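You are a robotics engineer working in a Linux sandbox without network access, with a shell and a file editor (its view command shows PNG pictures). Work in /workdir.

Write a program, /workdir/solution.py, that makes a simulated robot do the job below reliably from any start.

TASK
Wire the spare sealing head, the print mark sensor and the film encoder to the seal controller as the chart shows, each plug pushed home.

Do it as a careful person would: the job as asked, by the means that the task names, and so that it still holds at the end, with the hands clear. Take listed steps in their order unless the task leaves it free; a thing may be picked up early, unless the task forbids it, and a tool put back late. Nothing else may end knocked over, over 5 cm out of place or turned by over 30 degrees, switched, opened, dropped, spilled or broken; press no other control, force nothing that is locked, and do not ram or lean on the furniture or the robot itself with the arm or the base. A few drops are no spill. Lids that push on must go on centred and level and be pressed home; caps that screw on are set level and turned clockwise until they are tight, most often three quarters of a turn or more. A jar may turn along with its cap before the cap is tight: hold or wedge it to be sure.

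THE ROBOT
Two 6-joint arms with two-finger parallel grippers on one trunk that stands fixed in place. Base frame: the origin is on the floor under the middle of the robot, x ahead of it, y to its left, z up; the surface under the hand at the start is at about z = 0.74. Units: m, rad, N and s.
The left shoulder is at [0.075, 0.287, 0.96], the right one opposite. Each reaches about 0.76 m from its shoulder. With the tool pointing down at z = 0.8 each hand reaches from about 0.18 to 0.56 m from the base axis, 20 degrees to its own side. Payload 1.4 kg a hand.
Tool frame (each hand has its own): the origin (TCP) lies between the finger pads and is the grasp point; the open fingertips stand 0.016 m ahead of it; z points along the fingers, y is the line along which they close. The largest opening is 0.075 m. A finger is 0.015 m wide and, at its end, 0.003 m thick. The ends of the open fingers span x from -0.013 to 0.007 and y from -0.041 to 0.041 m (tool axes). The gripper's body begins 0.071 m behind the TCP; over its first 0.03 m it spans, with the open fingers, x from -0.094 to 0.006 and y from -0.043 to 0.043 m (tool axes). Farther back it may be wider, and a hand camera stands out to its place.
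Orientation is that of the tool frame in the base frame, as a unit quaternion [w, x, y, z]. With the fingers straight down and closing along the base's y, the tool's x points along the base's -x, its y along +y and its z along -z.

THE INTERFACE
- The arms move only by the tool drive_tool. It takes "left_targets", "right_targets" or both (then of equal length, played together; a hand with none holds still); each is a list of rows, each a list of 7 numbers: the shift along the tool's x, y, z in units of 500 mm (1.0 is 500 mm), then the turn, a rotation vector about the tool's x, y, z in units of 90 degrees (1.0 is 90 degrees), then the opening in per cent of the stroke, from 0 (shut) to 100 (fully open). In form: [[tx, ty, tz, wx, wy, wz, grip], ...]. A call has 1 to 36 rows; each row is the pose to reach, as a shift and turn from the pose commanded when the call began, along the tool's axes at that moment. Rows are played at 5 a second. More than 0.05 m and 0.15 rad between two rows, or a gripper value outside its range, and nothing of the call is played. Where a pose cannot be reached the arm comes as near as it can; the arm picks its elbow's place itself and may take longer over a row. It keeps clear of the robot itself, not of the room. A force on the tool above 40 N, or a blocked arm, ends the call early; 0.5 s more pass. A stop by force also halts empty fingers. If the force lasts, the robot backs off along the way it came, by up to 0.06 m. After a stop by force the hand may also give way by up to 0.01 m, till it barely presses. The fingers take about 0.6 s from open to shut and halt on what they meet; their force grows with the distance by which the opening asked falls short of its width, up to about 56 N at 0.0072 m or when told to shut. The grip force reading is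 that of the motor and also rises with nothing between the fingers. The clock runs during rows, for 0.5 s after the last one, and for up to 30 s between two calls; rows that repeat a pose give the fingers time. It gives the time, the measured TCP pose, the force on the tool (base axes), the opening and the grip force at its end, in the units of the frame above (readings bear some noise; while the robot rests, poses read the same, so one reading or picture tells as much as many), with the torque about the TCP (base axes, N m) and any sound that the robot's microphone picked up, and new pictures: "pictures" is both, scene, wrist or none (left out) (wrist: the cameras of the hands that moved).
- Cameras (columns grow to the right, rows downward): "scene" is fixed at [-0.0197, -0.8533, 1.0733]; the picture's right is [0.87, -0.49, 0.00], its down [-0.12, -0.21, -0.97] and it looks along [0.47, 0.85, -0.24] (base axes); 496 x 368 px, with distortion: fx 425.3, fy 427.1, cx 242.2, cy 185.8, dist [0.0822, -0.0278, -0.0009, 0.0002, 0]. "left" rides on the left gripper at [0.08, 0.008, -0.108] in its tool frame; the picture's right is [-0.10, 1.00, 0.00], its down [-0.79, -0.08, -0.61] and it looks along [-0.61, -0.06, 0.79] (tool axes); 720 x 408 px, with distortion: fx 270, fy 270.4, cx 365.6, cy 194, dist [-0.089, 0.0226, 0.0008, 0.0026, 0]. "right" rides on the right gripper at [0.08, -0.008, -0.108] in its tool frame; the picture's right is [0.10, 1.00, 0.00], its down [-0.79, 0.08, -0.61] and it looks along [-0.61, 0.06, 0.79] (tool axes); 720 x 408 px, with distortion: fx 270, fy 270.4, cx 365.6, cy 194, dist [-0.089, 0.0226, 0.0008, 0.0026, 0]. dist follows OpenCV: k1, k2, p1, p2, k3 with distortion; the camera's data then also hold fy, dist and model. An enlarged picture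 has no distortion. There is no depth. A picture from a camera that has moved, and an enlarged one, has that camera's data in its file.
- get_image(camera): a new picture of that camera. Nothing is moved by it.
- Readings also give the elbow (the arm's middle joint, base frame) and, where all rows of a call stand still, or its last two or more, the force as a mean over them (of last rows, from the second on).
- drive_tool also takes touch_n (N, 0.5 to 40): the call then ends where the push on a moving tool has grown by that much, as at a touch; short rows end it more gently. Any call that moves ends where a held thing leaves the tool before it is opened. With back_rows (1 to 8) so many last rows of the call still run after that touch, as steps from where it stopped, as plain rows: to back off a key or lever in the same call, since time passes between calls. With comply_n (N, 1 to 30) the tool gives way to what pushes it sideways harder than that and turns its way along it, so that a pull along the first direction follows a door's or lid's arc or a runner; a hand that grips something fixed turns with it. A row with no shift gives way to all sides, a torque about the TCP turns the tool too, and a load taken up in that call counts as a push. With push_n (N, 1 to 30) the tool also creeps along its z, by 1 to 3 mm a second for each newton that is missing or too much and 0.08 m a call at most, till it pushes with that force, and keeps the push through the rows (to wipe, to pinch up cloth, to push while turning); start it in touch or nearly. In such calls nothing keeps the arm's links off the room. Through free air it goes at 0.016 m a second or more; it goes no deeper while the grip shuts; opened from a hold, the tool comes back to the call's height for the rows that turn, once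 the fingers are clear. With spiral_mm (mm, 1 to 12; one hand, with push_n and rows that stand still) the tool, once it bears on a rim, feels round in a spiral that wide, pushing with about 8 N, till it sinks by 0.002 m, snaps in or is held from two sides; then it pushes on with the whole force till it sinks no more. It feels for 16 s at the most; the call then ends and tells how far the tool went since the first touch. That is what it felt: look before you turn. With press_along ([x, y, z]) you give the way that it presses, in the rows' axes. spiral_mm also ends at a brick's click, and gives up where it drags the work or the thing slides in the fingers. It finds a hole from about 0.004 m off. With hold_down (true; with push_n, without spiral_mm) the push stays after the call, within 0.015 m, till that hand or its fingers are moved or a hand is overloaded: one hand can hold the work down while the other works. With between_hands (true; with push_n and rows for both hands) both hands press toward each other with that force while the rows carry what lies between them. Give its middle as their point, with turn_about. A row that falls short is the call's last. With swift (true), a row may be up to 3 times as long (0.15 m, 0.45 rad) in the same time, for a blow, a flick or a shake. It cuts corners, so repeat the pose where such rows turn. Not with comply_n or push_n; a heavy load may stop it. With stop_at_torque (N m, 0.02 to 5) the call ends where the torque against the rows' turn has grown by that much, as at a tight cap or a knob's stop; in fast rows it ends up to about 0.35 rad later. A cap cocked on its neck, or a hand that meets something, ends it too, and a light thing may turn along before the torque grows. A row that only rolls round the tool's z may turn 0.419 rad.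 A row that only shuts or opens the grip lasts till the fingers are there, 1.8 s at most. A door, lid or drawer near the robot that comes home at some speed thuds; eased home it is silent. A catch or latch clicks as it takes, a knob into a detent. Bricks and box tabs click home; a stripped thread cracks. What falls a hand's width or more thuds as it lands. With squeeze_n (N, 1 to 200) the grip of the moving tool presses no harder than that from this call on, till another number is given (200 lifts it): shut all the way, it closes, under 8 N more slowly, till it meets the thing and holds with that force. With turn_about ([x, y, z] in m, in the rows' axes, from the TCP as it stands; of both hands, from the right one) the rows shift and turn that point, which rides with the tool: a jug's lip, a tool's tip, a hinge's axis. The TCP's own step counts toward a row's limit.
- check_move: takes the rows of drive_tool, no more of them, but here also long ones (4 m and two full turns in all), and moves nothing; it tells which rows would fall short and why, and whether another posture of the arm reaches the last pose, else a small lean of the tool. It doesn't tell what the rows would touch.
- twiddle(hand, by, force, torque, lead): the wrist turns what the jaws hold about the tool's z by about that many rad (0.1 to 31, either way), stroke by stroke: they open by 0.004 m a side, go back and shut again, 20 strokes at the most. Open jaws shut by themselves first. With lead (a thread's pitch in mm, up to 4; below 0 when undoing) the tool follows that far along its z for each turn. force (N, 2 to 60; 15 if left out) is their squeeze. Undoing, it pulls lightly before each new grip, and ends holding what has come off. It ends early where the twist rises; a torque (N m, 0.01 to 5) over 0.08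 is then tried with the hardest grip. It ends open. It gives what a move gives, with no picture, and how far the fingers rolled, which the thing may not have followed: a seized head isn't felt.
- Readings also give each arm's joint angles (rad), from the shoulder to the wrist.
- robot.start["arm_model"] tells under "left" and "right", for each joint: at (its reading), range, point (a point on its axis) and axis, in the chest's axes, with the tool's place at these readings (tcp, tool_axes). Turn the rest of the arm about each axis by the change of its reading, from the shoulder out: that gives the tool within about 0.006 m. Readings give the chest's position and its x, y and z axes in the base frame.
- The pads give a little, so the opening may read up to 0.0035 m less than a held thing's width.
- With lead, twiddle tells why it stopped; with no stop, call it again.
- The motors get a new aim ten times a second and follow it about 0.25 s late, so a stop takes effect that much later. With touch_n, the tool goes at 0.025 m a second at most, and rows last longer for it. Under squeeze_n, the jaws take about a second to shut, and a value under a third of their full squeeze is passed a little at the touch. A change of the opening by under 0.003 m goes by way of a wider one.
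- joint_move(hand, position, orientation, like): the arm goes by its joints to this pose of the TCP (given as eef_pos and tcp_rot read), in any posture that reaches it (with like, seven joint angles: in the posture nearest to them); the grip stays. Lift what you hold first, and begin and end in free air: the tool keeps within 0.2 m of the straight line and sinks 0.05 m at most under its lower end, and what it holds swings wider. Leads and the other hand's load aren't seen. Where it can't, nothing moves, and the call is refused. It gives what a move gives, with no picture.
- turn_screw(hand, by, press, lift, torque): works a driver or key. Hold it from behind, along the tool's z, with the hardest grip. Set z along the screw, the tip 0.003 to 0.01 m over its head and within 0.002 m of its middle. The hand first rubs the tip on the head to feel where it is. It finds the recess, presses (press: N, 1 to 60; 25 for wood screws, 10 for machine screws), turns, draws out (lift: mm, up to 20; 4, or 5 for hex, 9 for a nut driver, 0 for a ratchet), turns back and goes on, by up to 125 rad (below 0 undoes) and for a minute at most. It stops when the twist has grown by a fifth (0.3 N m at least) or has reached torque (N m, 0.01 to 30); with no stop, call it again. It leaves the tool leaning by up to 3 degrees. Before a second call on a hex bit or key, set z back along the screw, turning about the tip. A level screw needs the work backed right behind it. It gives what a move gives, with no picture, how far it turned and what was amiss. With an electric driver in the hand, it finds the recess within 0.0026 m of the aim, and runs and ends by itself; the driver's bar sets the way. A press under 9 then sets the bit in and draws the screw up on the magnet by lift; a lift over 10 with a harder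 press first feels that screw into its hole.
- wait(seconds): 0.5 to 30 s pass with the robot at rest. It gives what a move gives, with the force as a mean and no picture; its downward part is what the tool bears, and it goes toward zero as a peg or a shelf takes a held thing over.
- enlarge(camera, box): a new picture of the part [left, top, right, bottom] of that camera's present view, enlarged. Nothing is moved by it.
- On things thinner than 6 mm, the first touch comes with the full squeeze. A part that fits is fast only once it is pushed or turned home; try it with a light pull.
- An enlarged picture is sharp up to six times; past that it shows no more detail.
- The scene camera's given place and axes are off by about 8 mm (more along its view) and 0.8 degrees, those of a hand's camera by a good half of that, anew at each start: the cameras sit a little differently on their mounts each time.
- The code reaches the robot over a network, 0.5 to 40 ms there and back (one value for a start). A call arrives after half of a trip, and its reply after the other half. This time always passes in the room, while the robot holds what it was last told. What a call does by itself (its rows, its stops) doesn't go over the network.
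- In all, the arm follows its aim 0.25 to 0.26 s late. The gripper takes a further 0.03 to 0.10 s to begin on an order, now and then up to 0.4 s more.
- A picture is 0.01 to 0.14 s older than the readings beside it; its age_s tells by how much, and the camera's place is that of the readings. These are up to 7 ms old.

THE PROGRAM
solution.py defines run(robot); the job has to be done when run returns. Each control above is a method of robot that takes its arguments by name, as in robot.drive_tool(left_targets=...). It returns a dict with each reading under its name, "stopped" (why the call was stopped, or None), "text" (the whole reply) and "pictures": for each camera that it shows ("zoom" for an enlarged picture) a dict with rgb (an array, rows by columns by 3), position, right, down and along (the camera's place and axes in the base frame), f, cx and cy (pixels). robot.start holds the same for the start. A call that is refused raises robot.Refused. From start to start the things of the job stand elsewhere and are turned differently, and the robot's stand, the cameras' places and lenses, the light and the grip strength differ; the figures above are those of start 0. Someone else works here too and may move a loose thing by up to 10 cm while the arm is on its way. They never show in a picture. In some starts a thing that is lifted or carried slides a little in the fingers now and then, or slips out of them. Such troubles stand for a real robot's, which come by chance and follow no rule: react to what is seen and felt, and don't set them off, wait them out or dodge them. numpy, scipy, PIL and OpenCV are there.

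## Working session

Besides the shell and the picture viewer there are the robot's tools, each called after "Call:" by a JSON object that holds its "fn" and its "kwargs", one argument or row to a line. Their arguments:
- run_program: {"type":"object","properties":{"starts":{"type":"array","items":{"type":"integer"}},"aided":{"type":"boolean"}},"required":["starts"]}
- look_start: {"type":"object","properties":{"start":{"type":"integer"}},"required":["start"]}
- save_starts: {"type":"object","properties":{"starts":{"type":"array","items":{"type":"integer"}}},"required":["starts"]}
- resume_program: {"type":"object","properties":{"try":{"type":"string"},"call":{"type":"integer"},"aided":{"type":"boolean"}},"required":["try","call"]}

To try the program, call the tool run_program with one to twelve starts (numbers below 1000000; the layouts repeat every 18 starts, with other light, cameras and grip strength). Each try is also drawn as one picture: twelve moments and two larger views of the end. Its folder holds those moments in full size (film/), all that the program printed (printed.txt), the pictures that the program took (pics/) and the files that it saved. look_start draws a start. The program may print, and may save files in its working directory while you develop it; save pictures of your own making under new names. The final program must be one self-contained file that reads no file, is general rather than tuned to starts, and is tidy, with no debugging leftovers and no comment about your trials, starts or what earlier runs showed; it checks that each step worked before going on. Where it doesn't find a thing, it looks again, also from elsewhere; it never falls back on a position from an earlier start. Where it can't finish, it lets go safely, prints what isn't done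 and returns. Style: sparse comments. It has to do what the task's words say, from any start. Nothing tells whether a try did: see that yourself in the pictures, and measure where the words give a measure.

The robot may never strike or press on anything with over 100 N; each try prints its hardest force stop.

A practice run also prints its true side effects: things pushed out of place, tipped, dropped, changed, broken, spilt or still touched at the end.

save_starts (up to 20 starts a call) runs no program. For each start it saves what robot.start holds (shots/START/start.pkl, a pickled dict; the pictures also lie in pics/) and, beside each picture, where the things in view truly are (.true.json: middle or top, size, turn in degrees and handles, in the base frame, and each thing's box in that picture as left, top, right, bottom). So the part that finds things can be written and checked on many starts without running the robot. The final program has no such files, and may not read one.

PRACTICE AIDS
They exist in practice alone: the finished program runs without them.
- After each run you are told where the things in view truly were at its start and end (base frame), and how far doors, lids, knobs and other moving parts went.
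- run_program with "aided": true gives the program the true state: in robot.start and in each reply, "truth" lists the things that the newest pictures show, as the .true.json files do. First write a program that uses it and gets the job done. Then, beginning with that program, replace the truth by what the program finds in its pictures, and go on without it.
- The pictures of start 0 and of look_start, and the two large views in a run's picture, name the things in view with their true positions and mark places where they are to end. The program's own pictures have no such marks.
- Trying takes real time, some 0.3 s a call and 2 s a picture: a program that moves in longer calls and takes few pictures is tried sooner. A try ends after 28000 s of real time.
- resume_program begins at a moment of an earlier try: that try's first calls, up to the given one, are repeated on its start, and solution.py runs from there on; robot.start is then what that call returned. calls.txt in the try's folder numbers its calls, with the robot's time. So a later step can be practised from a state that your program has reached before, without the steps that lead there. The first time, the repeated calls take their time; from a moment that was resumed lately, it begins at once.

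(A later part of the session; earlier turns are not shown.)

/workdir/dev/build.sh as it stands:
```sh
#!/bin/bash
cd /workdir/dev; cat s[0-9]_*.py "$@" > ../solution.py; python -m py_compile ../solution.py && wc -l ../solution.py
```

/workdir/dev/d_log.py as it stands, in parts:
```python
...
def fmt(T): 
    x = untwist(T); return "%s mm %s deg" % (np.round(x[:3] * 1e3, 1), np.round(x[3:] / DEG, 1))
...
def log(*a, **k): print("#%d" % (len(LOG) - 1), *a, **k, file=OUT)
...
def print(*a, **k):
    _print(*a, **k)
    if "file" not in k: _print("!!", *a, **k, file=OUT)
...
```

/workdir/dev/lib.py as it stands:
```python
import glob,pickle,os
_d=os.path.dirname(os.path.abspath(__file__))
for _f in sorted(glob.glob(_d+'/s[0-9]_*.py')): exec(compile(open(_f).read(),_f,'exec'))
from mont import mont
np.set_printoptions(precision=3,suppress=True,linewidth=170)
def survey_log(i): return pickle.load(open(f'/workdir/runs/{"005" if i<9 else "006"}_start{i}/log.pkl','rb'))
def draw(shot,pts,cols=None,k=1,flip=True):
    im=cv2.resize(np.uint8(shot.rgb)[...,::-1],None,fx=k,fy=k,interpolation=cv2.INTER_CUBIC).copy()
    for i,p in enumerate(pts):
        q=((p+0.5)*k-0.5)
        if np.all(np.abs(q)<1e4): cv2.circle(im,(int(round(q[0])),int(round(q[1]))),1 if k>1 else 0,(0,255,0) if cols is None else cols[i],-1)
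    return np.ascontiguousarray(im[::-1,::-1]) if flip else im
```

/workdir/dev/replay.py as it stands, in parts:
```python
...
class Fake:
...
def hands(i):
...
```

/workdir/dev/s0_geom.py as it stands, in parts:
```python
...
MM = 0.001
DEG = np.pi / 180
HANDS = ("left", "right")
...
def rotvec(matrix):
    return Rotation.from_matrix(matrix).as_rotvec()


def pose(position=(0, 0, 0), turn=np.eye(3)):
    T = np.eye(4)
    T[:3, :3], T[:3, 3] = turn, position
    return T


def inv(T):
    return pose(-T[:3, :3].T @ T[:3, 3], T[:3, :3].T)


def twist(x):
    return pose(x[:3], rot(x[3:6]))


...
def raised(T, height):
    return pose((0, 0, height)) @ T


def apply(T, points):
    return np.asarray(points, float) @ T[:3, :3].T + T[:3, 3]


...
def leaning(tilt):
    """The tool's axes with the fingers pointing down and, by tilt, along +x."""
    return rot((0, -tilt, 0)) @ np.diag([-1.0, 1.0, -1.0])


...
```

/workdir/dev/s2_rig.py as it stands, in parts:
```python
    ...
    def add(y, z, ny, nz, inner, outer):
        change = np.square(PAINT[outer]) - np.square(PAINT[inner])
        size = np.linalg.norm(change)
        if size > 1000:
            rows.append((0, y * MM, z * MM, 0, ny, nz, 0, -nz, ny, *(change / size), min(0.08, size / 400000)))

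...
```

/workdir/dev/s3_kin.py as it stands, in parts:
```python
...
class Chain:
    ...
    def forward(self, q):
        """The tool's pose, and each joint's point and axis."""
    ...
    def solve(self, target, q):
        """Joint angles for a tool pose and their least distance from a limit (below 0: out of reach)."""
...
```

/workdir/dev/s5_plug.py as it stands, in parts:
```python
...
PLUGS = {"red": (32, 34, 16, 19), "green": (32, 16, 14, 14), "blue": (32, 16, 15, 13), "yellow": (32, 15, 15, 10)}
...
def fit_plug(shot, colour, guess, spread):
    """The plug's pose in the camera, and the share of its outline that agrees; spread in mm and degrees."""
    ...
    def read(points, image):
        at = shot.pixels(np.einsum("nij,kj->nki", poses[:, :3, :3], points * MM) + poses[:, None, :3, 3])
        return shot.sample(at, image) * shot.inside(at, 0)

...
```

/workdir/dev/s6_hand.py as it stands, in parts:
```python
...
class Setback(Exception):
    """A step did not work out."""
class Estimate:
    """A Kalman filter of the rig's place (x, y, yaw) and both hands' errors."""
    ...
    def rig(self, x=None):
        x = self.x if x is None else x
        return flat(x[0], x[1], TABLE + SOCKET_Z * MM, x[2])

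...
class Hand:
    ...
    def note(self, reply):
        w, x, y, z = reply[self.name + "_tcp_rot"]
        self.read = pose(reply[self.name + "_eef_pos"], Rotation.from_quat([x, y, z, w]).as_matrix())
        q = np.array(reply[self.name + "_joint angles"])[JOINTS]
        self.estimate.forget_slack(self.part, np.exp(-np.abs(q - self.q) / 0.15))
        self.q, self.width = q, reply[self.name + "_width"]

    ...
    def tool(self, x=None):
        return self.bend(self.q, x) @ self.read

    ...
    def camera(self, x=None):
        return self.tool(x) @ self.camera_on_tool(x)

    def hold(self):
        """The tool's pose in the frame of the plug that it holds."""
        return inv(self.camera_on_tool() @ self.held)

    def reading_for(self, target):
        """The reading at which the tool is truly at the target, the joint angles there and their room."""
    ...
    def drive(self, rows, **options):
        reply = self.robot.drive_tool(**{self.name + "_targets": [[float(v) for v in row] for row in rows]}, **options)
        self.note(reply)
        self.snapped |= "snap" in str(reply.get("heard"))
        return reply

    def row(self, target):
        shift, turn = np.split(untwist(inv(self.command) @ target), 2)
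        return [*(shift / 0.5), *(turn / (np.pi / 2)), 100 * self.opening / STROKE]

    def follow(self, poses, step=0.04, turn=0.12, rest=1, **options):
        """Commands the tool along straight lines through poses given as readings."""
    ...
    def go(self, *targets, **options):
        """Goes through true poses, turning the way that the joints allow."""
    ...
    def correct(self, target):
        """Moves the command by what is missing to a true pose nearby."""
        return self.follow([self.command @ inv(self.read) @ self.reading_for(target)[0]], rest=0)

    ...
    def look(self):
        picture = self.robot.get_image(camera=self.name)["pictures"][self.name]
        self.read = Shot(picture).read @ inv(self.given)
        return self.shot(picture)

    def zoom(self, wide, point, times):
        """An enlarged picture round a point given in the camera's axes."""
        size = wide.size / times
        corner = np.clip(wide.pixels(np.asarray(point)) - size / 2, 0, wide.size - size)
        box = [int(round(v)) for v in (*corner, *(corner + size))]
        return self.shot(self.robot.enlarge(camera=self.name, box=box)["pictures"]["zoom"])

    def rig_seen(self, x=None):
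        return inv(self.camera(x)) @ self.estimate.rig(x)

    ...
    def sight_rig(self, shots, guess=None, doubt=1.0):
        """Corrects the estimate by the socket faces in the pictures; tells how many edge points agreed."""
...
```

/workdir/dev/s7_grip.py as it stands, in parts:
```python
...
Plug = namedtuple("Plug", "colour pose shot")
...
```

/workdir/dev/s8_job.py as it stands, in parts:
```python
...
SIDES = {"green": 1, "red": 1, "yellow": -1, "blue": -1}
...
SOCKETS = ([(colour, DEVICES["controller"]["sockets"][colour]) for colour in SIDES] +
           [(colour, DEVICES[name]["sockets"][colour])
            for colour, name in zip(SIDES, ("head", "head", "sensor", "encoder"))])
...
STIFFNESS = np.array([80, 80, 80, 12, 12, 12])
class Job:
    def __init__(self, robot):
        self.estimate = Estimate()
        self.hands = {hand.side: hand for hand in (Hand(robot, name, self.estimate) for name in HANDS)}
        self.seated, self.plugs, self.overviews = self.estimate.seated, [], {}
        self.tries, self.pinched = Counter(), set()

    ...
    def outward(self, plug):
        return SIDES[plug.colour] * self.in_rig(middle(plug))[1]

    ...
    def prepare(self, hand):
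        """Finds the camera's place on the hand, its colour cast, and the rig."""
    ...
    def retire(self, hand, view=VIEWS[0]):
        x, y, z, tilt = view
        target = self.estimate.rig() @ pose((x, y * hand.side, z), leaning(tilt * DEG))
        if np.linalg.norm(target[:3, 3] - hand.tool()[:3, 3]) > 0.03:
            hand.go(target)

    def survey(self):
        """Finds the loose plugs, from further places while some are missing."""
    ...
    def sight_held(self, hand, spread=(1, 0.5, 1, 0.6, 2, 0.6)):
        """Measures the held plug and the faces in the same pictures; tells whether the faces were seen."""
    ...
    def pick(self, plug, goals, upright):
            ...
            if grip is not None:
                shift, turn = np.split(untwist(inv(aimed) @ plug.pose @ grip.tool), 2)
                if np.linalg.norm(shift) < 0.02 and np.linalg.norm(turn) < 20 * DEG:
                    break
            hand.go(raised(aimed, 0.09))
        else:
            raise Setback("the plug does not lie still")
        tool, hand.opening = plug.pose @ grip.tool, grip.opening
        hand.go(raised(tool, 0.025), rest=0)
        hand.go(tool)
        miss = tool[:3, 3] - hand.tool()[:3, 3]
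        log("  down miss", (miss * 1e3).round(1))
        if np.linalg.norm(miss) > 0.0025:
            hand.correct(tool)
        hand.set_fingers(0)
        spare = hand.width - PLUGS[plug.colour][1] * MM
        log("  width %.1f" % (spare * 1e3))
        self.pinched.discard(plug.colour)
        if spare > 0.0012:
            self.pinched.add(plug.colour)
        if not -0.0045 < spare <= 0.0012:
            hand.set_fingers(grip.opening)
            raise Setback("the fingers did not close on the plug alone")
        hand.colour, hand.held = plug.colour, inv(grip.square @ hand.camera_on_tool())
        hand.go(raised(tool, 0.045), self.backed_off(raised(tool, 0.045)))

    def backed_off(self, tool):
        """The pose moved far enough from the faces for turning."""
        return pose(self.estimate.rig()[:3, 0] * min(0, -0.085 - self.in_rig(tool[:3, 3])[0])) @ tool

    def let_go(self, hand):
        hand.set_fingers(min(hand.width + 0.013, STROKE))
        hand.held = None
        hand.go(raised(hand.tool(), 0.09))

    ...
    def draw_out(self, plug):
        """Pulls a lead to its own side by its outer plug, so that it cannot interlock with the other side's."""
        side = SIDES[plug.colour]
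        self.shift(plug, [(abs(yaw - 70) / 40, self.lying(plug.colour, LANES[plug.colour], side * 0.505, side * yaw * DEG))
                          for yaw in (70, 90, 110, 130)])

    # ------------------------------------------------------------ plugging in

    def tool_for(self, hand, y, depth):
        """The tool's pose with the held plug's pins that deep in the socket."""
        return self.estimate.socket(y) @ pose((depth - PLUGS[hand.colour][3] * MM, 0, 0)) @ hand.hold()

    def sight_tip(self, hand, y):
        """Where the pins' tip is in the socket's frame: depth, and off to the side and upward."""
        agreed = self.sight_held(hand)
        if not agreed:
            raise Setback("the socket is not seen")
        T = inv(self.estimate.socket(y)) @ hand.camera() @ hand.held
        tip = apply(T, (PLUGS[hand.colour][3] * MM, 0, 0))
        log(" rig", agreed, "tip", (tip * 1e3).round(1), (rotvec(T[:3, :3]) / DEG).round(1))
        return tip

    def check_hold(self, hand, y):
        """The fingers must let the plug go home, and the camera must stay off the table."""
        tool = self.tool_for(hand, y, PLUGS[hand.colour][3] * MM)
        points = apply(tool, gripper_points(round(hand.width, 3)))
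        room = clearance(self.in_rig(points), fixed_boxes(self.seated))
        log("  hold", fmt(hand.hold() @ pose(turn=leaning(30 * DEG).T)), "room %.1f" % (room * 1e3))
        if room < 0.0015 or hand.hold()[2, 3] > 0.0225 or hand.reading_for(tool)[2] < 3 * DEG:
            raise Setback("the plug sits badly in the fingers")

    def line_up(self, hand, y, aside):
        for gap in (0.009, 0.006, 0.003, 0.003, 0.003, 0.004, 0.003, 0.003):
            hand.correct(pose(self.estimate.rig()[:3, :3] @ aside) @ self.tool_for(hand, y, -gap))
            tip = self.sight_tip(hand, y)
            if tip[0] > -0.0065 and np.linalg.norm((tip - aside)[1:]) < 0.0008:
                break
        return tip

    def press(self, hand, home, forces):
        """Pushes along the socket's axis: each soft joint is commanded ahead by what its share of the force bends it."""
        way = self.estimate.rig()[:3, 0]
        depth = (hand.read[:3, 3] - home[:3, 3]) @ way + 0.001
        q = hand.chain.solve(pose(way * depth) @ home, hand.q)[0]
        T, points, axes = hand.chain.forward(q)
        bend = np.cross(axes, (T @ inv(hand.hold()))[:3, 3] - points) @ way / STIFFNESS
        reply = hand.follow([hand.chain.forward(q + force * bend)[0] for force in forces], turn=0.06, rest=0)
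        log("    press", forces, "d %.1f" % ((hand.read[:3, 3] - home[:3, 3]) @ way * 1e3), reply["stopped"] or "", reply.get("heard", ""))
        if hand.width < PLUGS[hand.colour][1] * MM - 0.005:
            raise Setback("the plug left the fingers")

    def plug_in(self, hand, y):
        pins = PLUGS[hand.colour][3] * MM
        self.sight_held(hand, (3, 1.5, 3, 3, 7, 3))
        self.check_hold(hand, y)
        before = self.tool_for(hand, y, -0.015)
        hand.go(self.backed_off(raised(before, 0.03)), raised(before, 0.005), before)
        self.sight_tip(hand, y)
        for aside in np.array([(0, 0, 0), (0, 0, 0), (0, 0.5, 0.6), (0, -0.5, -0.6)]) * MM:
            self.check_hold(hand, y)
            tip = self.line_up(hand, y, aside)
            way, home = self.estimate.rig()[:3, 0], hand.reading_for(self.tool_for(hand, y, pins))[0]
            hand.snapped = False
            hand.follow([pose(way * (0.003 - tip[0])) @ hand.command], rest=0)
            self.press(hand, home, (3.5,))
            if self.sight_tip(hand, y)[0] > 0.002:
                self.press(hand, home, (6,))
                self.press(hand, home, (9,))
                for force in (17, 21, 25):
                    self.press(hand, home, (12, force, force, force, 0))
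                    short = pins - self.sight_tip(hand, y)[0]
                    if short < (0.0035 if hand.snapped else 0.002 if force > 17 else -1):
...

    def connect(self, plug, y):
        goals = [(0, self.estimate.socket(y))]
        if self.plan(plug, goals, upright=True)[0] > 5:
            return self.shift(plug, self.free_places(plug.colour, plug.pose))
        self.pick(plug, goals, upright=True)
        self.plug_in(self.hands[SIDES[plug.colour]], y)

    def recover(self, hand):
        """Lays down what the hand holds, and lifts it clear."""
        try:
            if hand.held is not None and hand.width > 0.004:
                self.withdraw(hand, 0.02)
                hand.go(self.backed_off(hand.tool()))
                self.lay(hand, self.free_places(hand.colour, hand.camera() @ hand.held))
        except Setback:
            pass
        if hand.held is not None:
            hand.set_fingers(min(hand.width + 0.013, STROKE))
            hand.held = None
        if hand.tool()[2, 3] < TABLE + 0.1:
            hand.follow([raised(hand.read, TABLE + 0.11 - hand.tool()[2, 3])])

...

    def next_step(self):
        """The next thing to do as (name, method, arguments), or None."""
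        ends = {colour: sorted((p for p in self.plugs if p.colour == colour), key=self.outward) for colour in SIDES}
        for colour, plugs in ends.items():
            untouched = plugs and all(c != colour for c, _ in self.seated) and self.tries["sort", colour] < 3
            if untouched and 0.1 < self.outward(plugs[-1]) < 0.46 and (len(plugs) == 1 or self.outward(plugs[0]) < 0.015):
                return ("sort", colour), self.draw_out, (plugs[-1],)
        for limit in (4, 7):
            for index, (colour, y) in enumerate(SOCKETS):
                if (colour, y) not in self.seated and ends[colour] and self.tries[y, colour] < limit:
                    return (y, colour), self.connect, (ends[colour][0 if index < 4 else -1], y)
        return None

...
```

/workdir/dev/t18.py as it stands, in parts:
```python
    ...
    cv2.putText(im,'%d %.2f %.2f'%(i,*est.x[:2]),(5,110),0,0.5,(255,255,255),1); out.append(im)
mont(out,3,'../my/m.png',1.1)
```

View /workdir/runs/014_start0/film.png

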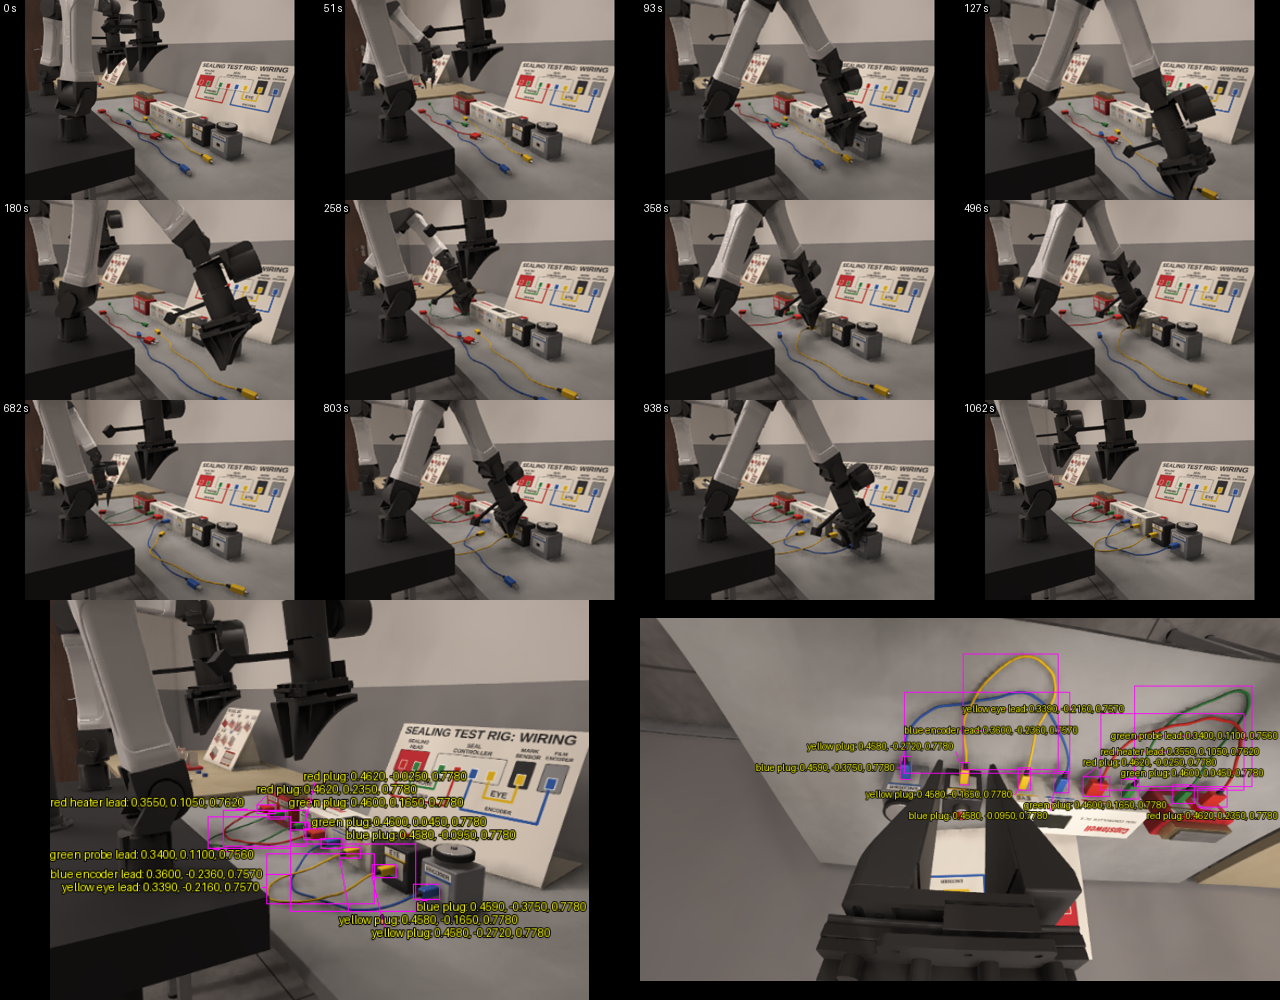

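```bash
cd /workdir/runs/014_start0 && cat > /workdir/dev/tr.sh <<'E'
#!/bin/bash
sed 's/  */ /g; s/ mm / /g; s/ deg#[0-9]*//; s/ deg//; s/\[ /[/g; s/ \]/]/g; s/held \([0-9.]*\) \[[^]]*\] \[[^]]*\] rig/h\1 rig/' | cut -c1-130
E
chmod +x /workdir/dev/tr.sh; sed -n '88,128p;508,548p' trace.txt | /workdir/dev/tr.sh; grep -a "snap" trace.txt | /workdir/dev/tr.sh
```

```text
#199 STEP (-105, 'yellow') t=318
#202 close 0.82 1 [-4.5 1.8 -0.] [-0.4 0.5 3.8]
#202 grip 0.0 y0 l0 t30 31
#204 down miss [-0.9 1. -1.3]
#205 width -1.2
#208 held 0.58 [-0.1 0.1 -0.7] [0.1 0.1 0.3] hold [-26. 0.1 11.6] [-0.2 -0.1 -0.3] room 4.4
#211 h0.65 rig 482 tip [-14.8 1.7 2.] [-0.5 -0.4 0.6]
#211 hold [-25.7 0.1 11.6] [0.1 -0.1 -0.5] room 4.1
#214 h0.64 rig 471 tip [-11.3 -0.6 -1.6] [-0.6 0.5 0.2]
#217 h0.62 rig 471 tip [-6.8 -0. -0.1] [-0. 0.1 -0.2]
#220 h0.60 rig 440 tip [-2.2 -0.9 1.2] [0.2 0. -0.3]
#223 h0.60 rig 464 tip [-1.9 -0.9 0.6] [-0. -0.5 -0.1]
#226 h0.63 rig 456 tip [-3.3 -0.3 -0.2] [0.1 -0.2 0.]
#228 press (3.5,) d -7.0 
#230 h0.65 rig 458 tip [1.8 0.3 0.7] [-0.3 -0.9 -0.]
#233 h0.66 rig 460 tip [-9.9 -2.6 -2.1] [-0.4 -0.1 -0.3]
#233 hold [-25.3 0. 11.4] [0.6 0.2 -0.4] room 3.6
#236 h0.64 rig 472 tip [-10.2 -0.7 -1.1] [-0.1 -0. -0.]
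#239 h0.64 rig 469 tip [-5.3 1.3 3.1] [0.1 -0.5 0.]
#242 h0.63 rig 468 tip [-3.8 2.5 2.5] [0.2 -0.3 0.1]
#245 h0.67 rig 451 tip [-3.2 0.6 0.2] [-0.2 -0.3 -0.]
#247 press (3.5,) d -7.8 
#249 h0.65 rig 462 tip [1.3 0.3 0.7] [-0.3 0.2 0.]
#252 h0.65 rig 466 tip [-9.4 -3. -1.6] [-0.5 1. -0.1]
#252 hold [-25.6 -0. 11.6] [0.8 0.2 -0.4] room 3.9
#255 h0.64 rig 465 tip [-8.6 0.8 0.7] [-0.1 -0.4 0.1]
#258 h0.66 rig 460 tip [-8.2 1.7 1.5] [0. -0.1 0.1]
#261 h0.64 rig 466 tip [-1.3 1.7 4.1] [0.2 -0.5 -0.]
#264 h0.70 rig 458 tip [-1.7 1. 1.3] [-0.2 -0.1 -0.1]
#267 h0.65 rig 459 tip [-2.2 1.1 0.7] [-0.1 -0.1 -0.1]
#269 press (3.5,) d -7.5 
#271 h0.68 rig 456 tip [1.2 0.3 0.4] [-0.2 0. 0.2]
#274 h0.68 rig 454 tip [-9.8 -2.4 -2.4] [-0. 0.7 0.1]
#274 hold [-25.7 -0.2 11.7] [1.2 0.4 -0.4] room 4.0
#277 h0.62 rig 477 tip [-9.1 -1.2 -0.8] [-0.1 0.1 -0.1]
#280 h0.62 rig 463 tip [-8.2 -0.9 -0.3] [0.1 0. -0.2]
#283 h0.68 rig 463 tip [-0.8 2.4 3.8] [0.2 -1.2 0.3]
#286 h0.67 rig 444 tip [-2.1 -0.9 -0.4] [0. -0.3 -0.]
#288 press (3.5,) d -7.4 
#290 h0.67 rig 455 tip [1.6 0.3 0.5] [-0.1 -0.3 0.3]
#293 h0.64 rig 466 tip [-8.6 -2.8 -2.] [0.1 0.3 0.1]
#1161 STEP (-105, 'yellow') t=1004
#1164 close 0.85 1 [-3.3 -0.3 -0.] [-0.5 1.5 -0.1]
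#1164 grip 0.0 y0 l0 t30 31
#1166 down miss [-0. -1.1 -1.6]
#1167 width -1.2
#1170 held 0.57 [0.8 0.4 -2.3] [-0.9 1.4 0.9] hold [-27.1 -0.1 12.6] [0.9 -1.4 -0.9] room 6.6
#1173 h0.63 rig 385 tip [-17.6 1.6 1.4] [-0.4 0.3 0.2]
#1173 hold [-27. -0.2 12.6] [1. -1.5 -0.9] room 6.5
#1176 h0.59 rig 343 tip [-9.5 -0.8 -0.1] [-0.2 0.2 -0.3]
#1179 h0.61 rig 372 tip [-5.2 0. -0.2] [0. -0.2 0.1]
#1181 press (3.5,) d -7.3 
#1183 h0.67 rig 373 tip [1.9 0.5 0.3] [-0.1 -0.2 0.1]
#1186 h0.62 rig 371 tip [-9.1 -1. -0.6] [0.1 0.3 0.1]
#1186 hold [-26.4 -0.1 12.3] [1. -1.7 -0.6] room 6.0
#1189 h0.62 rig 364 tip [-9.3 -0.1 -0.5] [0.2 0.2 0.1]
#1192 h0.60 rig 374 tip [-8.4 -0.3 0.5] [-0.2 -0.1 -0.3]
#1195 h0.65 rig 383 tip [-0.8 3.3 3.2] [0.3 -0.6 -0.1]
#1198 h0.71 rig 372 tip [-0.8 0.3 1.7] [0.1 -0.3 0.2]
#1201 h0.67 rig 376 tip [-2.9 -0.7 0.] [-0.1 -0.1 0.1]
#1203 press (3.5,) d -7.3 
#1205 h0.65 rig 369 tip [1.7 0.3 0.5] [0.1 -1.1 -0.]
#1208 h0.62 rig 368 tip [-7.7 -0.3 0.2] [0.2 -0.8 0.2]
#1208 hold [-26.5 -0.1 12.4] [0.9 -1. -0.4] room 5.8
#1211 h0.61 rig 374 tip [-12.1 -0.2 -1.5] [0. 0.5 -0.]
#1214 h0.67 rig 394 tip [-4.2 2.8 4.7] [0.4 -0.5 0.]
#1217 h0.68 rig 374 tip [-4. 1.9 0.7] [-0. -0.4 0.]
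#1220 h0.66 rig 374 tip [-2.3 -0.1 1.] [-0.3 -0. -0.1]
#1222 press (3.5,) d -7.8 
#1224 h0.64 rig 377 tip [1.5 0.3 0.5] [0. -0.7 0.1]
#1227 h0.64 rig 372 tip [-10.6 -1. -1.1] [-0. 0.1 0.1]
#1227 hold [-26.6 -0.1 12.6] [0.9 -0.4 -0.6] room 5.6
#1230 h0.62 rig 375 tip [-9.9 -0.6 -0.6] [0.1 0. 0.1]
#1233 h0.63 rig 377 tip [-4.8 1.5 2.8] [0.3 -0.7 0.1]
#1236 h0.67 rig 369 tip [-3.5 1. -0.8] [0.1 -0.3 -0.]
#1239 h0.65 rig 373 tip [-2.1 -0.8 -0.5] [-0.1 -0.1 -0.]
#1241 press (3.5,) d -6.8 
#1243 h0.70 rig 366 tip [2.1 0.3 0.3] [-0.1 0.3 -0.1]
#1244 press (6,) d -4.7 
#1245 press (9,) d -3.3 
#1246 press (12, 17, 17, 17, 0) d -1.2 snap
#1248 h0.69 rig 371 tip [9.5 0.3 0.6] [0.2 -0.1 0.1]
#153 press (12, 21, 21, 21, 0) d -1.6 snap
#192 press (12, 17, 17, 17, 0) d -1.5 snap
#667 press (12, 17, 17, 17, 0) d -2.0 snap
#703 press (12, 17, 17, 17, 0) d -2.0 snap
#741 press (12, 21, 21, 21, 0) d -1.6 snap
#1021 press (12, 21, 21, 21, 0) d -0.5 snap
#1057 press (12, 17, 17, 17, 0) d 0.7 snap
#1246 press (12, 17, 17, 17, 0) d -1.2 snap
```

```bash
cd /workdir/dev && cat > t20.py <<'E'
from replay import *
import sys
L=pickle.load(open(f'/workdir/runs/{sys.argv[1]}/log.pkl','rb'))
est=Estimate(); Hs={h:Hand(Fake(L[0][2]),h,est) for h in HANDS}; rows=[]
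for k,(n,a,r) in enumerate(L):
    if n!='drive_tool': continue
    for h,H in Hs.items():
        if h+'_targets' in a:
            q0=H.q.copy(); row=np.array(a[h+'_targets'][-1]); H.note(r)
            H.command=H.read if r['stopped'] else H.command@twist(np.r_[row[:3]*.5,row[3:6]*np.pi/2])
            e=H.chain.solve(H.command,H.q)[0]-H.chain.solve(H.read,H.q)[0]
            rows.append((k,h=='left',len(a[h+'_targets']),*((H.q-q0)/DEG),*(e/DEG)))
rows=np.array(rows); np.set_printoptions(precision=2)
for r in rows:
    if int(sys.argv[2])<=r[0]<=int(sys.argv[3]): print(int(r[0]),int(r[2]),r[3:9],r[9:])
import matplotlib; matplotlib.use('Agg'); import matplotlib.pyplot as plt
f,ax=plt.subplots(2,6,figsize=(15,5))
for s in (0,1):
    R=rows[(rows[:,1]==s)&(rows[:,2]==1)]
    for j in range(6): ax[s,j].plot(np.clip(R[:,3+j],-2,2),np.clip(R[:,9+j],-2,2),'.')
plt.tight_layout(); plt.savefig('../my/m.png')
E
python t20.py 014_start0 209 245 2>&1 | tail -22
```

```text
209 18 [  1.6   -0.57   5.9  -18.33  37.36  76.89] [-0.19  0.15  0.02  0.01 -0.14 -0.04]
212 1 [-0.69  1.09 -1.15  0.4  -0.29  0.  ] [-0.26  0.16 -0.43  0.24 -0.4   0.12]
215 1 [-0.4   0.29 -0.69 -0.11 -0.4   0.23] [-0.22  0.21 -0.36 -0.01 -0.36 -0.04]
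218 1 [-0.4   0.4  -0.92  0.11 -0.29 -0.23] [-0.11  0.29 -0.26 -0.03 -0.14 -0.13]
221 1 [ 0.06  0.23  0.   -0.11  0.   -0.17] [-0.04  0.26 -0.14 -0.17 -0.23 -0.2 ]
224 1 [ 0.    0.   -0.06  0.4  -0.4  -0.11] [ 0.1   0.4  -0.44  0.18  0.09  0.03]
227 1 [-0.17  0.86 -1.43  0.8  -0.11 -0.4 ] [-0.15  0.51 -0.72  0.04 -0.13 -0.08]
228 2 [ 0.   -0.17  0.   -0.4   0.4   0.29] [-0.42 -0.32 -1.12 -3.45  0.6  -0.13]
231 5 [ 0.52 -1.43  2.92 -0.8   0.23  0.4 ] [ 0.13 -0.39  0.09 -0.27  0.11  0.17]
234 1 [ 0.06 -0.17  0.    0.11 -0.52  0.  ] [ 0.14 -0.34 -0.28 -0.    0.09  0.13]
237 1 [-0.06  0.   -0.92  0.4   0.    0.  ] [-0.1   0.14 -0.57  0.36 -0.23 -0.1 ]
240 1 [-0.23  0.52 -0.8   0.52 -0.29  0.  ] [-0.21  0.6  -0.7   0.24 -0.12 -0.3 ]
243 1 [-0.17  0.57 -0.46  0.29  0.06 -0.29] [-0.3   0.55 -0.68  0.21 -0.12 -0.2 ]
Traceback (most recent call last):
  File "/workdir/dev/t20.py", line 16, in <module>
    import matplotlib; matplotlib.use('Agg'); import matplotlib.pyplot as plt
    ^^^^^^^^^^^^^^^^^
ModuleNotFoundError: No module named 'matplotlib'
```

```bash
cd /workdir/dev && python - <<'E'
s=open('t20.py').read(); s=s[:s.index('import matplotlib')]+'''
im=np.full((500,1500,3),255,np.uint8)
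for s in (0,1):
    for j in range(6):
        o=np.array([125+250*j,125+250*s]); cv2.line(im,tuple(o-[120,0]),tuple(o+[120,0]),(0,0,0)); cv2.line(im,tuple(o-[0,120]),tuple(o+[0,120]),(0,0,0))
        for t in (-50,50): cv2.line(im,tuple(o+[-120,t]),tuple(o+[120,t]),(200,200,200))
        for r in rows[rows[:,1]==s]:
            if r[2]==1 or r[2]>10: cv2.circle(im,tuple(int(v) for v in o+[np.clip(r[3+j],-1.9,1.9)*60,-np.clip(r[9+j],-1.2,1.2)*100]),2,(255,0,0) if r[2]==1 else (0,0,255),-1)
cv2.imwrite('../my/m.png',im)
'''
open('t20.py','w').write(s)
E
python t20.py 014_start0 0 0 && echo ok
```

```text
ok
```

View /workdir/my/m.png

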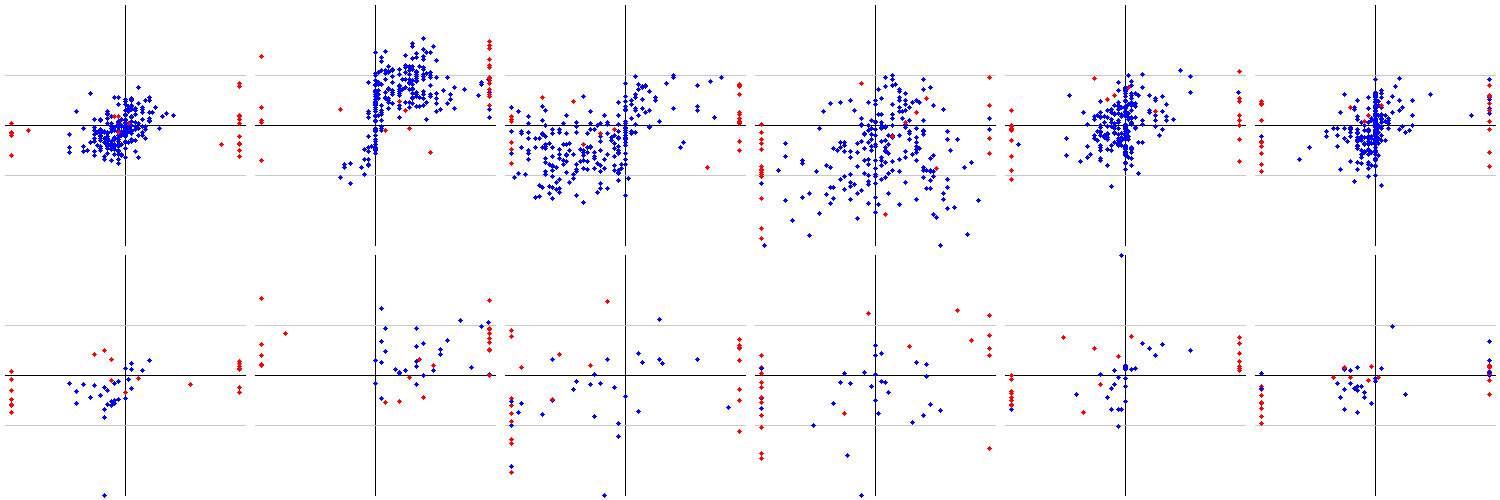

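```bash
cd /workdir/dev && python - <<'E'
s=open('s8_job.py').read()
def sub(a,b):
    global s
    assert a in s,a; s=s.replace(a,b)
def between(a,b,new):
    global s
    i=s.index(a); j=s.index(b,i) if b else len(s); s=s[:i]+new+s[j:]
sub('''        hand.go(raised(tool, 0.025), rest=0)
        hand.go(tool)
''','''        hand.go(raised(tool, 0.025), tool, step=0.012)
''')
sub('''        hand.go(raised(tool, 0.045), self.backed_off(raised(tool, 0.045)))
''','''        self.withdraw(hand)
        lifted = raised(hand.tool(), 0.045)
        hand.go(lifted, self.backed_off(lifted))
''')
sub('''self.tries, self.pinched = Counter(), set()''','''self.tries, self.pinched, self.drawn_out = Counter(), set(), set()''')
sub('''                          for yaw in (70, 90, 110, 130)])
''','''                          for yaw in (70, 90, 110, 130)])
        self.drawn_out.add(plug.colour)
''')
between('    def sight_tip(','    def check_hold','''    def tip(self, hand, y=0):
        """Where the pins' tip is in a socket's frame: its depth, and how far it is off sideways and upward."""
        return apply(inv(self.estimate.socket(y)) @ hand.camera() @ hand.held, (PLUGS[hand.colour][3] * MM, 0, 0))

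    def sight_tip(self, hand, y):
        agreed = self.sight_held(hand)
        if not agreed:
            raise Setback("the socket is not seen")
        log(" rig", agreed, "tip", (self.tip(hand, y) * 1e3).round(1), (rotvec((inv(self.estimate.socket(y)) @ hand.camera() @ hand.held)[:3, :3]) / DEG).round(1))
        return self.tip(hand, y)

''')
between('    def line_up(','    def connect(','''    def line_up(self, hand, y, aside):
        """Brings the pins before their holes; the joints stick and slip, so each aim takes a few nudges."""
        def there(tip, within):
            return -0.007 < tip[0] and np.linalg.norm((tip - aside)[1:]) < within

        for _ in range(5):
            for gap in (0.006, 0.004, 0.004, 0.0035, 0.0035):
                hand.correct(pose(self.estimate.rig()[:3, :3] @ aside) @ self.tool_for(hand, y, -gap))
                if there(self.tip(hand, y), 0.0007):
                    break
            if there(self.sight_tip(hand, y), 0.001):
                break

    def press(self, hand, line, forces, ahead=0.001):
        """Pushes along the sockets' axis through the reading `line`.

        The joints are soft, so each is commanded ahead by what its share of the force bends it.
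        """
        way = self.estimate.rig()[:3, 0]
        q = hand.chain.solve(pose(way * ((hand.read[:3, 3] - line[:3, 3]) @ way + ahead)) @ line, hand.q)[0]
        T, points, axes = hand.chain.forward(q)
        bend = np.cross(axes, (T @ inv(hand.hold()))[:3, 3] - points) @ way / STIFFNESS
        reply = hand.follow([hand.chain.forward(q + force * bend)[0] for force in forces], turn=0.06, rest=0)
        log("    press", forces, "tip %.1f" % (self.tip(hand)[0] * 1e3), reply["stopped"] or "", reply.get("heard", ""))
        if hand.width < PLUGS[hand.colour][1] * MM - 0.005:
            raise Setback("the plug left the fingers")

    def push_home(self, hand, y):
        pins, line = PLUGS[hand.colour][3] * MM, hand.reading_for(self.tool_for(hand, y, 0))[0]
        hand.snapped = False
        hand.follow([pose(self.estimate.rig()[:3, 0] * (0.003 - self.tip(hand)[0])) @ hand.command], rest=0)
        for force in (3.5, 6, 9):
            self.press(hand, line, [force])
        if self.tip(hand)[0] < 0.004:
            return False
        for force in (20, 24, 28):
            self.press(hand, line, [12, force, force, force, 0])
            short = pins - self.sight_tip(hand, y)[0]
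            if short < 0.0035 and hand.snapped or short < 0.002 and force > 20:
                return True
            if short > 0.008:
                break
        return False

    def withdraw(self, hand):
        """Draws the held plug straight back until its pins are clear of the faces."""
        line = hand.read
        for force in (0, 5, 10, 15):
            if self.tip(hand)[0] > -0.003:
                self.press(hand, line, [-force], ahead=-0.012)

    def plug_in(self, hand, y):
        self.sight_held(hand, (3, 1.5, 3, 3, 7, 3))
        self.check_hold(hand, y)
        before = self.tool_for(hand, y, -0.015)
        hand.go(self.backed_off(raised(before, 0.03)), raised(before, 0.005), before)
        for aside in np.array([(0, 0, 0), (0, 0.4, 0.6), (0, -0.5, -0.5)]) * MM:
            self.sight_tip(hand, y)
            self.check_hold(hand, y)
            self.line_up(hand, y, aside)
            if self.push_home(hand, y):
                self.seated.append((hand.colour, y))
                return self.let_go(hand)
            hand.follow([hand.read], rest=0)
            self.withdraw(hand)
            hand.go(self.tool_for(hand, y, -0.015))
        raise Setback("the plug does not go in")

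''')
sub('self.withdraw(hand, 0.02)','self.withdraw(hand)')
between('    def next_step(',None,'''    def attempt(self, method, plug, *arguments):
        log("STEP", method.__name__, plug.colour, arguments, "t=%d" % self.hands[1].robot.t)
        self.tries[(plug.colour, *arguments)] += 1
        try:
            method(plug, *arguments)
        except Setback as setback:
            print(f"The {plug.colour} lead: {setback}.")
            self.recover(self.hands[SIDES[plug.colour]])

    def next_step(self):
        """The next thing to attempt: sorting the leads, then the controller's sockets, then the devices' in turn."""
        ends = {colour: sorted((p for p in self.plugs if p.colour == colour), key=self.outward) for colour in SIDES}
        for colour, plugs in ends.items():
            begun = colour in self.drawn_out or colour in dict(self.seated) or self.tries[colour,] >= 3
            if plugs and not begun and 0.1 < self.outward(plugs[-1]) < 0.46:
                return self.draw_out, plugs[-1]
        for limit in (4, 7):
            for index, (colour, y) in enumerate(SOCKETS):
                if (colour, y) not in self.seated and ends[colour] and self.tries[colour, y] < limit:
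                    return self.connect, ends[colour][0 if index < 4 else -1], y
        return None

    def inspect(self):
        """Looks at every socket anew; gives the plugs that sit in theirs but are not home."""
        unfinished = []
        for side, places in ((1, (295, 225)), (1, (105, 35)), (-1, (-35, -105)), (-1, (-212, -314.7))):
            hand = self.hands[side]
            self.retire(self.hands[-side])
            hand.go(self.estimate.socket(np.mean(places)) @ pose((-0.03, 0, 0.1), leaning(25 * DEG)))
            wide = hand.look()
            for colour, y in (socket for socket in SOCKETS if socket[1] in places):
                close = hand.zoom(wide, apply(hand.rig_seen(), (-0.01, y * MM, 0.005)), 3)
                n = hand.sight_rig([wide, close])
                home = inv(hand.camera()) @ self.estimate.socket(y)
                seen, agreed = fit_plug(close, colour, home, (5, 0.7, 0.7, 2, 2, 2))
                short = -(inv(home) @ seen)[0, 3]
                log("inspect", colour, y, n, "%.2f" % agreed, fmt(inv(home) @ seen))
                if (colour, y) in self.seated:
                    self.seated.remove((colour, y))
                if agreed > 0.3 and short < 0.003:
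                    self.seated.append((colour, y))
                elif agreed > 0.3:
                    unfinished.append((Plug(colour, hand.camera() @ seen, wide), y))
        return unfinished

    def work(self):
        if not all(self.prepare(hand) for hand in self.hands.values()):
            return
        for _ in range(3):
            while len(self.seated) < len(SOCKETS):
                self.survey()
                step = self.next_step()
                if step is None:
                    break
                self.attempt(*step)
            for plug, y in self.inspect():
                self.attempt(self.connect, plug, y)
                self.retire(self.hands[SIDES[plug.colour]])
            if len(self.seated) == len(SOCKETS):
                break
        for hand in self.hands.values():
            self.retire(hand)
''')
open('s8_job.py','w').write(s)
E
./build.sh d_log.py
```

```text
1304 ../solution.py
```

Call:
{"fn": "run_program", "kwargs": {
  "starts": [1,4,7,8]
}}

```text
start 1: the program ran to its end; ended at 459 s after 315 calls; force stops 0; side effects: none; picture: runs/015_start1/film.png
truly, at the start (base frame, m): green probe lead middle [0.41, 0.036, 0.743]; green plug middle [0.374, 0.261, 0.747], turned 6.0 degrees; green plug middle [0.446, -0.189, 0.747], turned -171.0 degrees; red heater lead middle [0.385, 0.062, 0.745]; red plug middle [0.431, 0.286, 0.748], turned -11.0 degrees; red plug middle [0.343, -0.163, 0.748], turned 170.0 degrees; blue encoder lead middle [0.303, -0.179, 0.743]; blue plug middle [0.266, 0.044, 0.747], turned 9.0 degrees; blue plug middle [0.34, -0.403, 0.747], turned -171.0 degrees; yellow eye lead middle [0.355, -0.086, 0.743]; yellow plug middle [0.348, 0.138, 0.747], turned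 2.0 degrees; yellow plug middle [0.364, -0.311, 0.747], turned -178.0 degrees
truly, at the end (base frame, m): green probe lead middle [0.342, 0.117, 0.756]; green plug middle [0.46, 0.165, 0.778], turned -90.0 degrees; green plug middle [0.46, 0.045, 0.778], turned -90.0 degrees; red heater lead middle [0.355, 0.104, 0.761]; red plug middle [0.462, 0.235, 0.778], turned -90.0 degrees; red plug middle [0.462, -0.025, 0.778], turned -90.0 degrees; blue encoder lead middle [0.359, -0.236, 0.762]; blue plug middle [0.459, -0.095, 0.778], turned -90.0 degrees; blue plug middle [0.459, -0.375, 0.777], turned -90.0 degrees; yellow eye lead middle [0.34, -0.216, 0.756]; yellow plug middle [0.458, -0.165, 0.778], turned -90.0 degrees; yellow plug middle [0.457, -0.272, 0.777], turned -90.0 degrees
seated 8 steps 12 t 459 real 884

start 4: the program crashed; ended at 1871 s after 1281 calls; force stops 0; side effects: none; picture: runs/015_start4/film.png
truly, at the start (base frame, m): green probe lead middle [0.431, 0.082, 0.743]; green plug middle [0.417, 0.309, 0.747], turned 3.0 degrees; green plug middle [0.431, -0.145, 0.747], turned 171.0 degrees; red heater lead middle [0.312, 0.099, 0.743]; red plug middle [0.287, 0.327, 0.748], turned 6.0 degrees; red plug middle [0.337, -0.13, 0.748], turned -174.0 degrees; blue encoder lead middle [0.278, 0.017, 0.743]; blue plug middle [0.26, 0.243, 0.747], turned 5.0 degrees; blue plug middle [0.295, -0.209, 0.747], turned -175.0 degrees; yellow eye lead middle [0.441, -0.1, 0.744]; yellow plug middle [0.445, 0.124, 0.747], turned 1.0 degrees; yellow plug middle [0.44, -0.325, 0.747], turned 179.0 degrees; wiring chart middle [0.717, -0.021, 0.873], turned -94.0 degrees
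truly, at the end (base frame, m): green probe lead middle [0.373, -0.006, 0.743]; green plug middle [0.385, 0.219, 0.747], turned 1.0 degrees; green plug middle [0.317, -0.222, 0.747], turned 163.0 degrees; red heater lead middle [0.295, 0.316, 0.743]; red plug middle [0.318, 0.542, 0.748], turned -19.0 degrees; red plug middle [0.313, 0.087, 0.748], turned -174.0 degrees; blue encoder lead middle [0.288, -0.199, 0.743]; blue plug middle [0.342, -0.026, 0.747], turned -49.0 degrees; blue plug middle [0.427, -0.325, 0.747], turned -104.0 degrees; yellow eye lead middle [0.352, -0.144, 0.747]; yellow plug middle [0.409, -0.069, 0.748], turned -105.0 degrees; yellow plug middle [0.401, -0.198, 0.747], turned -128.0 degrees
seen.
The red lead: the plug is not where it was seen.
The red lead: the plug is not where it was seen.
The red lead: the plug is not where it was seen.
The red lead: the plug is not where it was seen.
The yellow lead: the plug does not go in.
The yellow lead: the plug does not go in.
The yellow lead: the fingers did not close on the plug alone.
The yellow lead: the fingers did not close on the plug alone.
The blue lead: the plug does not go in.
The blue lead: the fingers did not close on the plug alone.
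The blue lead: the fingers did not close on the plug alone.
The blue lead: the fingers did not close on the plug alone.
The green lead: the plug is not where it was seen.
The green lead: the plug is not where it was seen.
The green lead: the plug is not where it was seen.
The green lead: the plug is not where it was seen.
The red lead: the plug is not where it was seen.
The red lead: the plug is not where it was seen.
The red lead: the plug is not where it was seen.
The red lead: the plug is not where it was seen.
The yellow lead: the plug sits badly in the fingers.
The yellow lead: the plug does not go in.
The yellow lead: the plug does not go in.
The yellow lead: the fingers did not close on the plug alone.
The blue lead: the plug sits badly in the fingers.
The blue lead: the plug does not go in.
The blue lead: the fingers did not close on the plug alone.
The blue lead: the fingers did not close on the plug alone.
The green lead: the plug is not where it was seen.
The green lead: the plug is not where it was seen.
The green lead: the plug is not where it was seen.
The red lead: the plug is not where it was seen.
The red lead: the plug is not where it was seen.
seated 0 steps 41 t 1870 real 3334
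Traceback (most recent call last):
  File "solution.py", line 1301, in run
    job.work()
    ~~~~~~~~^^
  File "solution.py", line 1257, in work
    self.survey()
    ~~~~~~~~~~~^^
  File "solution.py", line 962, in survey
    self.retire(hand)
    ~~~~~~~~~~~^^^^^^
  File "solution.py", line 946, in retire
    hand.go(target)
    ~~~~~~~^^^^^^^^
  File "solution.py", line 679, in go
    raise Setback(stopped)
<run_path>.Setback: stopped in row 8 (right hand): the arm was blocked (forearm on the other arm); the commanded pose is now the measured one

start 7: the program ran to its end; ended at 1610 s after 881 calls; force stops 0; side effects: none; picture: runs/015_start7/film.png
truly, at the start (base frame, m): green probe lead middle [0.475, -0.065, 0.744]; green plug middle [0.478, 0.16, 0.747], turned 1.0 degrees; green plug middle [0.479, -0.29, 0.747], turned 180.0 degrees; red heater lead middle [0.387, 0.097, 0.743]; red plug middle [0.408, 0.325, 0.748], turned -15.0 degrees; red plug middle [0.378, -0.132, 0.748], turned 176.0 degrees; blue encoder lead middle [0.449, 0.025, 0.743]; blue plug middle [0.417, 0.249, 0.747], turned 3.0 degrees; blue plug middle [0.488, -0.197, 0.748], turned -168.0 degrees; yellow eye lead middle [0.407, -0.079, 0.743]; yellow plug middle [0.398, 0.146, 0.747], turned 2.0 degrees; yellow plug middle [0.416, -0.303, 0.747], turned -178.0 degrees
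truly, at the end (base frame, m): green probe lead middle [0.418, 0.235, 0.754]; green plug middle [0.504, 0.26, 0.748], turned -134.0 degrees; green plug middle [0.51, 0.095, 0.778], turned -90.0 degrees; red heater lead middle [0.406, 0.158, 0.754]; red plug middle [0.495, 0.333, 0.748], turned -52.0 degrees; red plug middle [0.512, 0.025, 0.778], turned -90.0 degrees; blue encoder lead middle [0.422, 0.211, 0.746]; blue plug middle [0.295, 0.386, 0.747], turned 31.0 degrees; blue plug middle [0.513, 0.02, 0.747], turned -166.0 degrees; yellow eye lead middle [0.39, -0.159, 0.757]; yellow plug middle [0.508, -0.115, 0.778], turned -90.0 degrees; yellow plug middle [0.508, -0.222, 0.778], turned -90.0 degrees
The blue lead: there is no room to take the plug.
The blue lead: there is no room to take the plug.
The blue lead: there is no room to take the plug.
The blue lead: there is no room to take the plug.
The green lead: the plug sits badly in the fingers.
The green lead: the plug does not go in.
The green lead: the fingers did not close on the plug alone.
The green lead: the fingers did not close on the plug alone.
The red lead: the fingers did not close on the plug alone.
The red lead: the fingers did not close on the plug alone.
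The red lead: the fingers did not close on the plug alone.
The red lead: the fingers did not close on the plug alone.
The blue lead: there is no room to take the plug.
The blue lead: there is no room to take the plug.
The blue lead: there is no room to take the plug.
The blue lead: there is no room to take the plug.
The blue lead: there is no room to take the plug.
The blue lead: there is no room to take the plug.
The blue lead: there is no room to take the plug.
The green lead: the fingers did not close on the plug alone.
The green lead: the fingers did not close on the plug alone.
The green lead: the fingers did not close on the plug alone.
The red lead: the fingers did not close on the plug alone.
The red lead: the fingers did not close on the plug alone.
The red lead: the fingers did not close on the plug alone.
The blue lead: there is no room to take the plug.
The blue lead: there is no room to take the plug.
The blue lead: there is no room to take the plug.
seated 4 steps 35 t 1610 real 2904

start 8: the program ran to its end; ended at 516 s after 366 calls; force stops 0; side effects: none; picture: runs/015_start8/film.png
truly, at the start (base frame, m): green probe lead middle [0.437, -0.11, 0.743]; green plug middle [0.438, 0.116, 0.747], turned 0.0 degrees; green plug middle [0.436, -0.337, 0.747], turned 180.0 degrees; red heater lead middle [0.31, -0.046, 0.744]; red plug middle [0.275, 0.181, 0.748], turned 6.0 degrees; red plug middle [0.358, -0.27, 0.748], turned -165.0 degrees; blue encoder lead middle [0.397, -0.254, 0.743]; blue plug middle [0.351, -0.034, 0.751], turned 10.0 degrees; blue plug middle [0.45, -0.474, 0.747], turned -167.0 degrees; yellow eye lead middle [0.337, -0.141, 0.743]; yellow plug middle [0.357, 0.083, 0.747], turned -5.0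 degrees; yellow plug middle [0.317, -0.365, 0.747], turned 174.0 degrees
truly, at the end (base frame, m): green probe lead middle [0.34, 0.06, 0.756]; green plug middle [0.46, 0.115, 0.778], turned -90.0 degrees; green plug middle [0.46, -0.005, 0.778], turned -90.0 degrees; red heater lead middle [0.355, 0.054, 0.762]; red plug middle [0.462, 0.185, 0.778], turned -90.0 degrees; red plug middle [0.462, -0.075, 0.778], turned -90.0 degrees; blue encoder lead middle [0.36, -0.287, 0.759]; blue plug middle [0.459, -0.145, 0.778], turned -90.0 degrees; blue plug middle [0.459, -0.425, 0.778], turned -90.0 degrees; yellow eye lead middle [0.339, -0.268, 0.756]; yellow plug middle [0.458, -0.215, 0.778], turned -90.0 degrees; yellow plug middle [0.458, -0.322, 0.778], turned -90.0 degrees
The blue lead: the plug sits badly in the fingers.
seated 8 steps 13 t 515 real 1006
```

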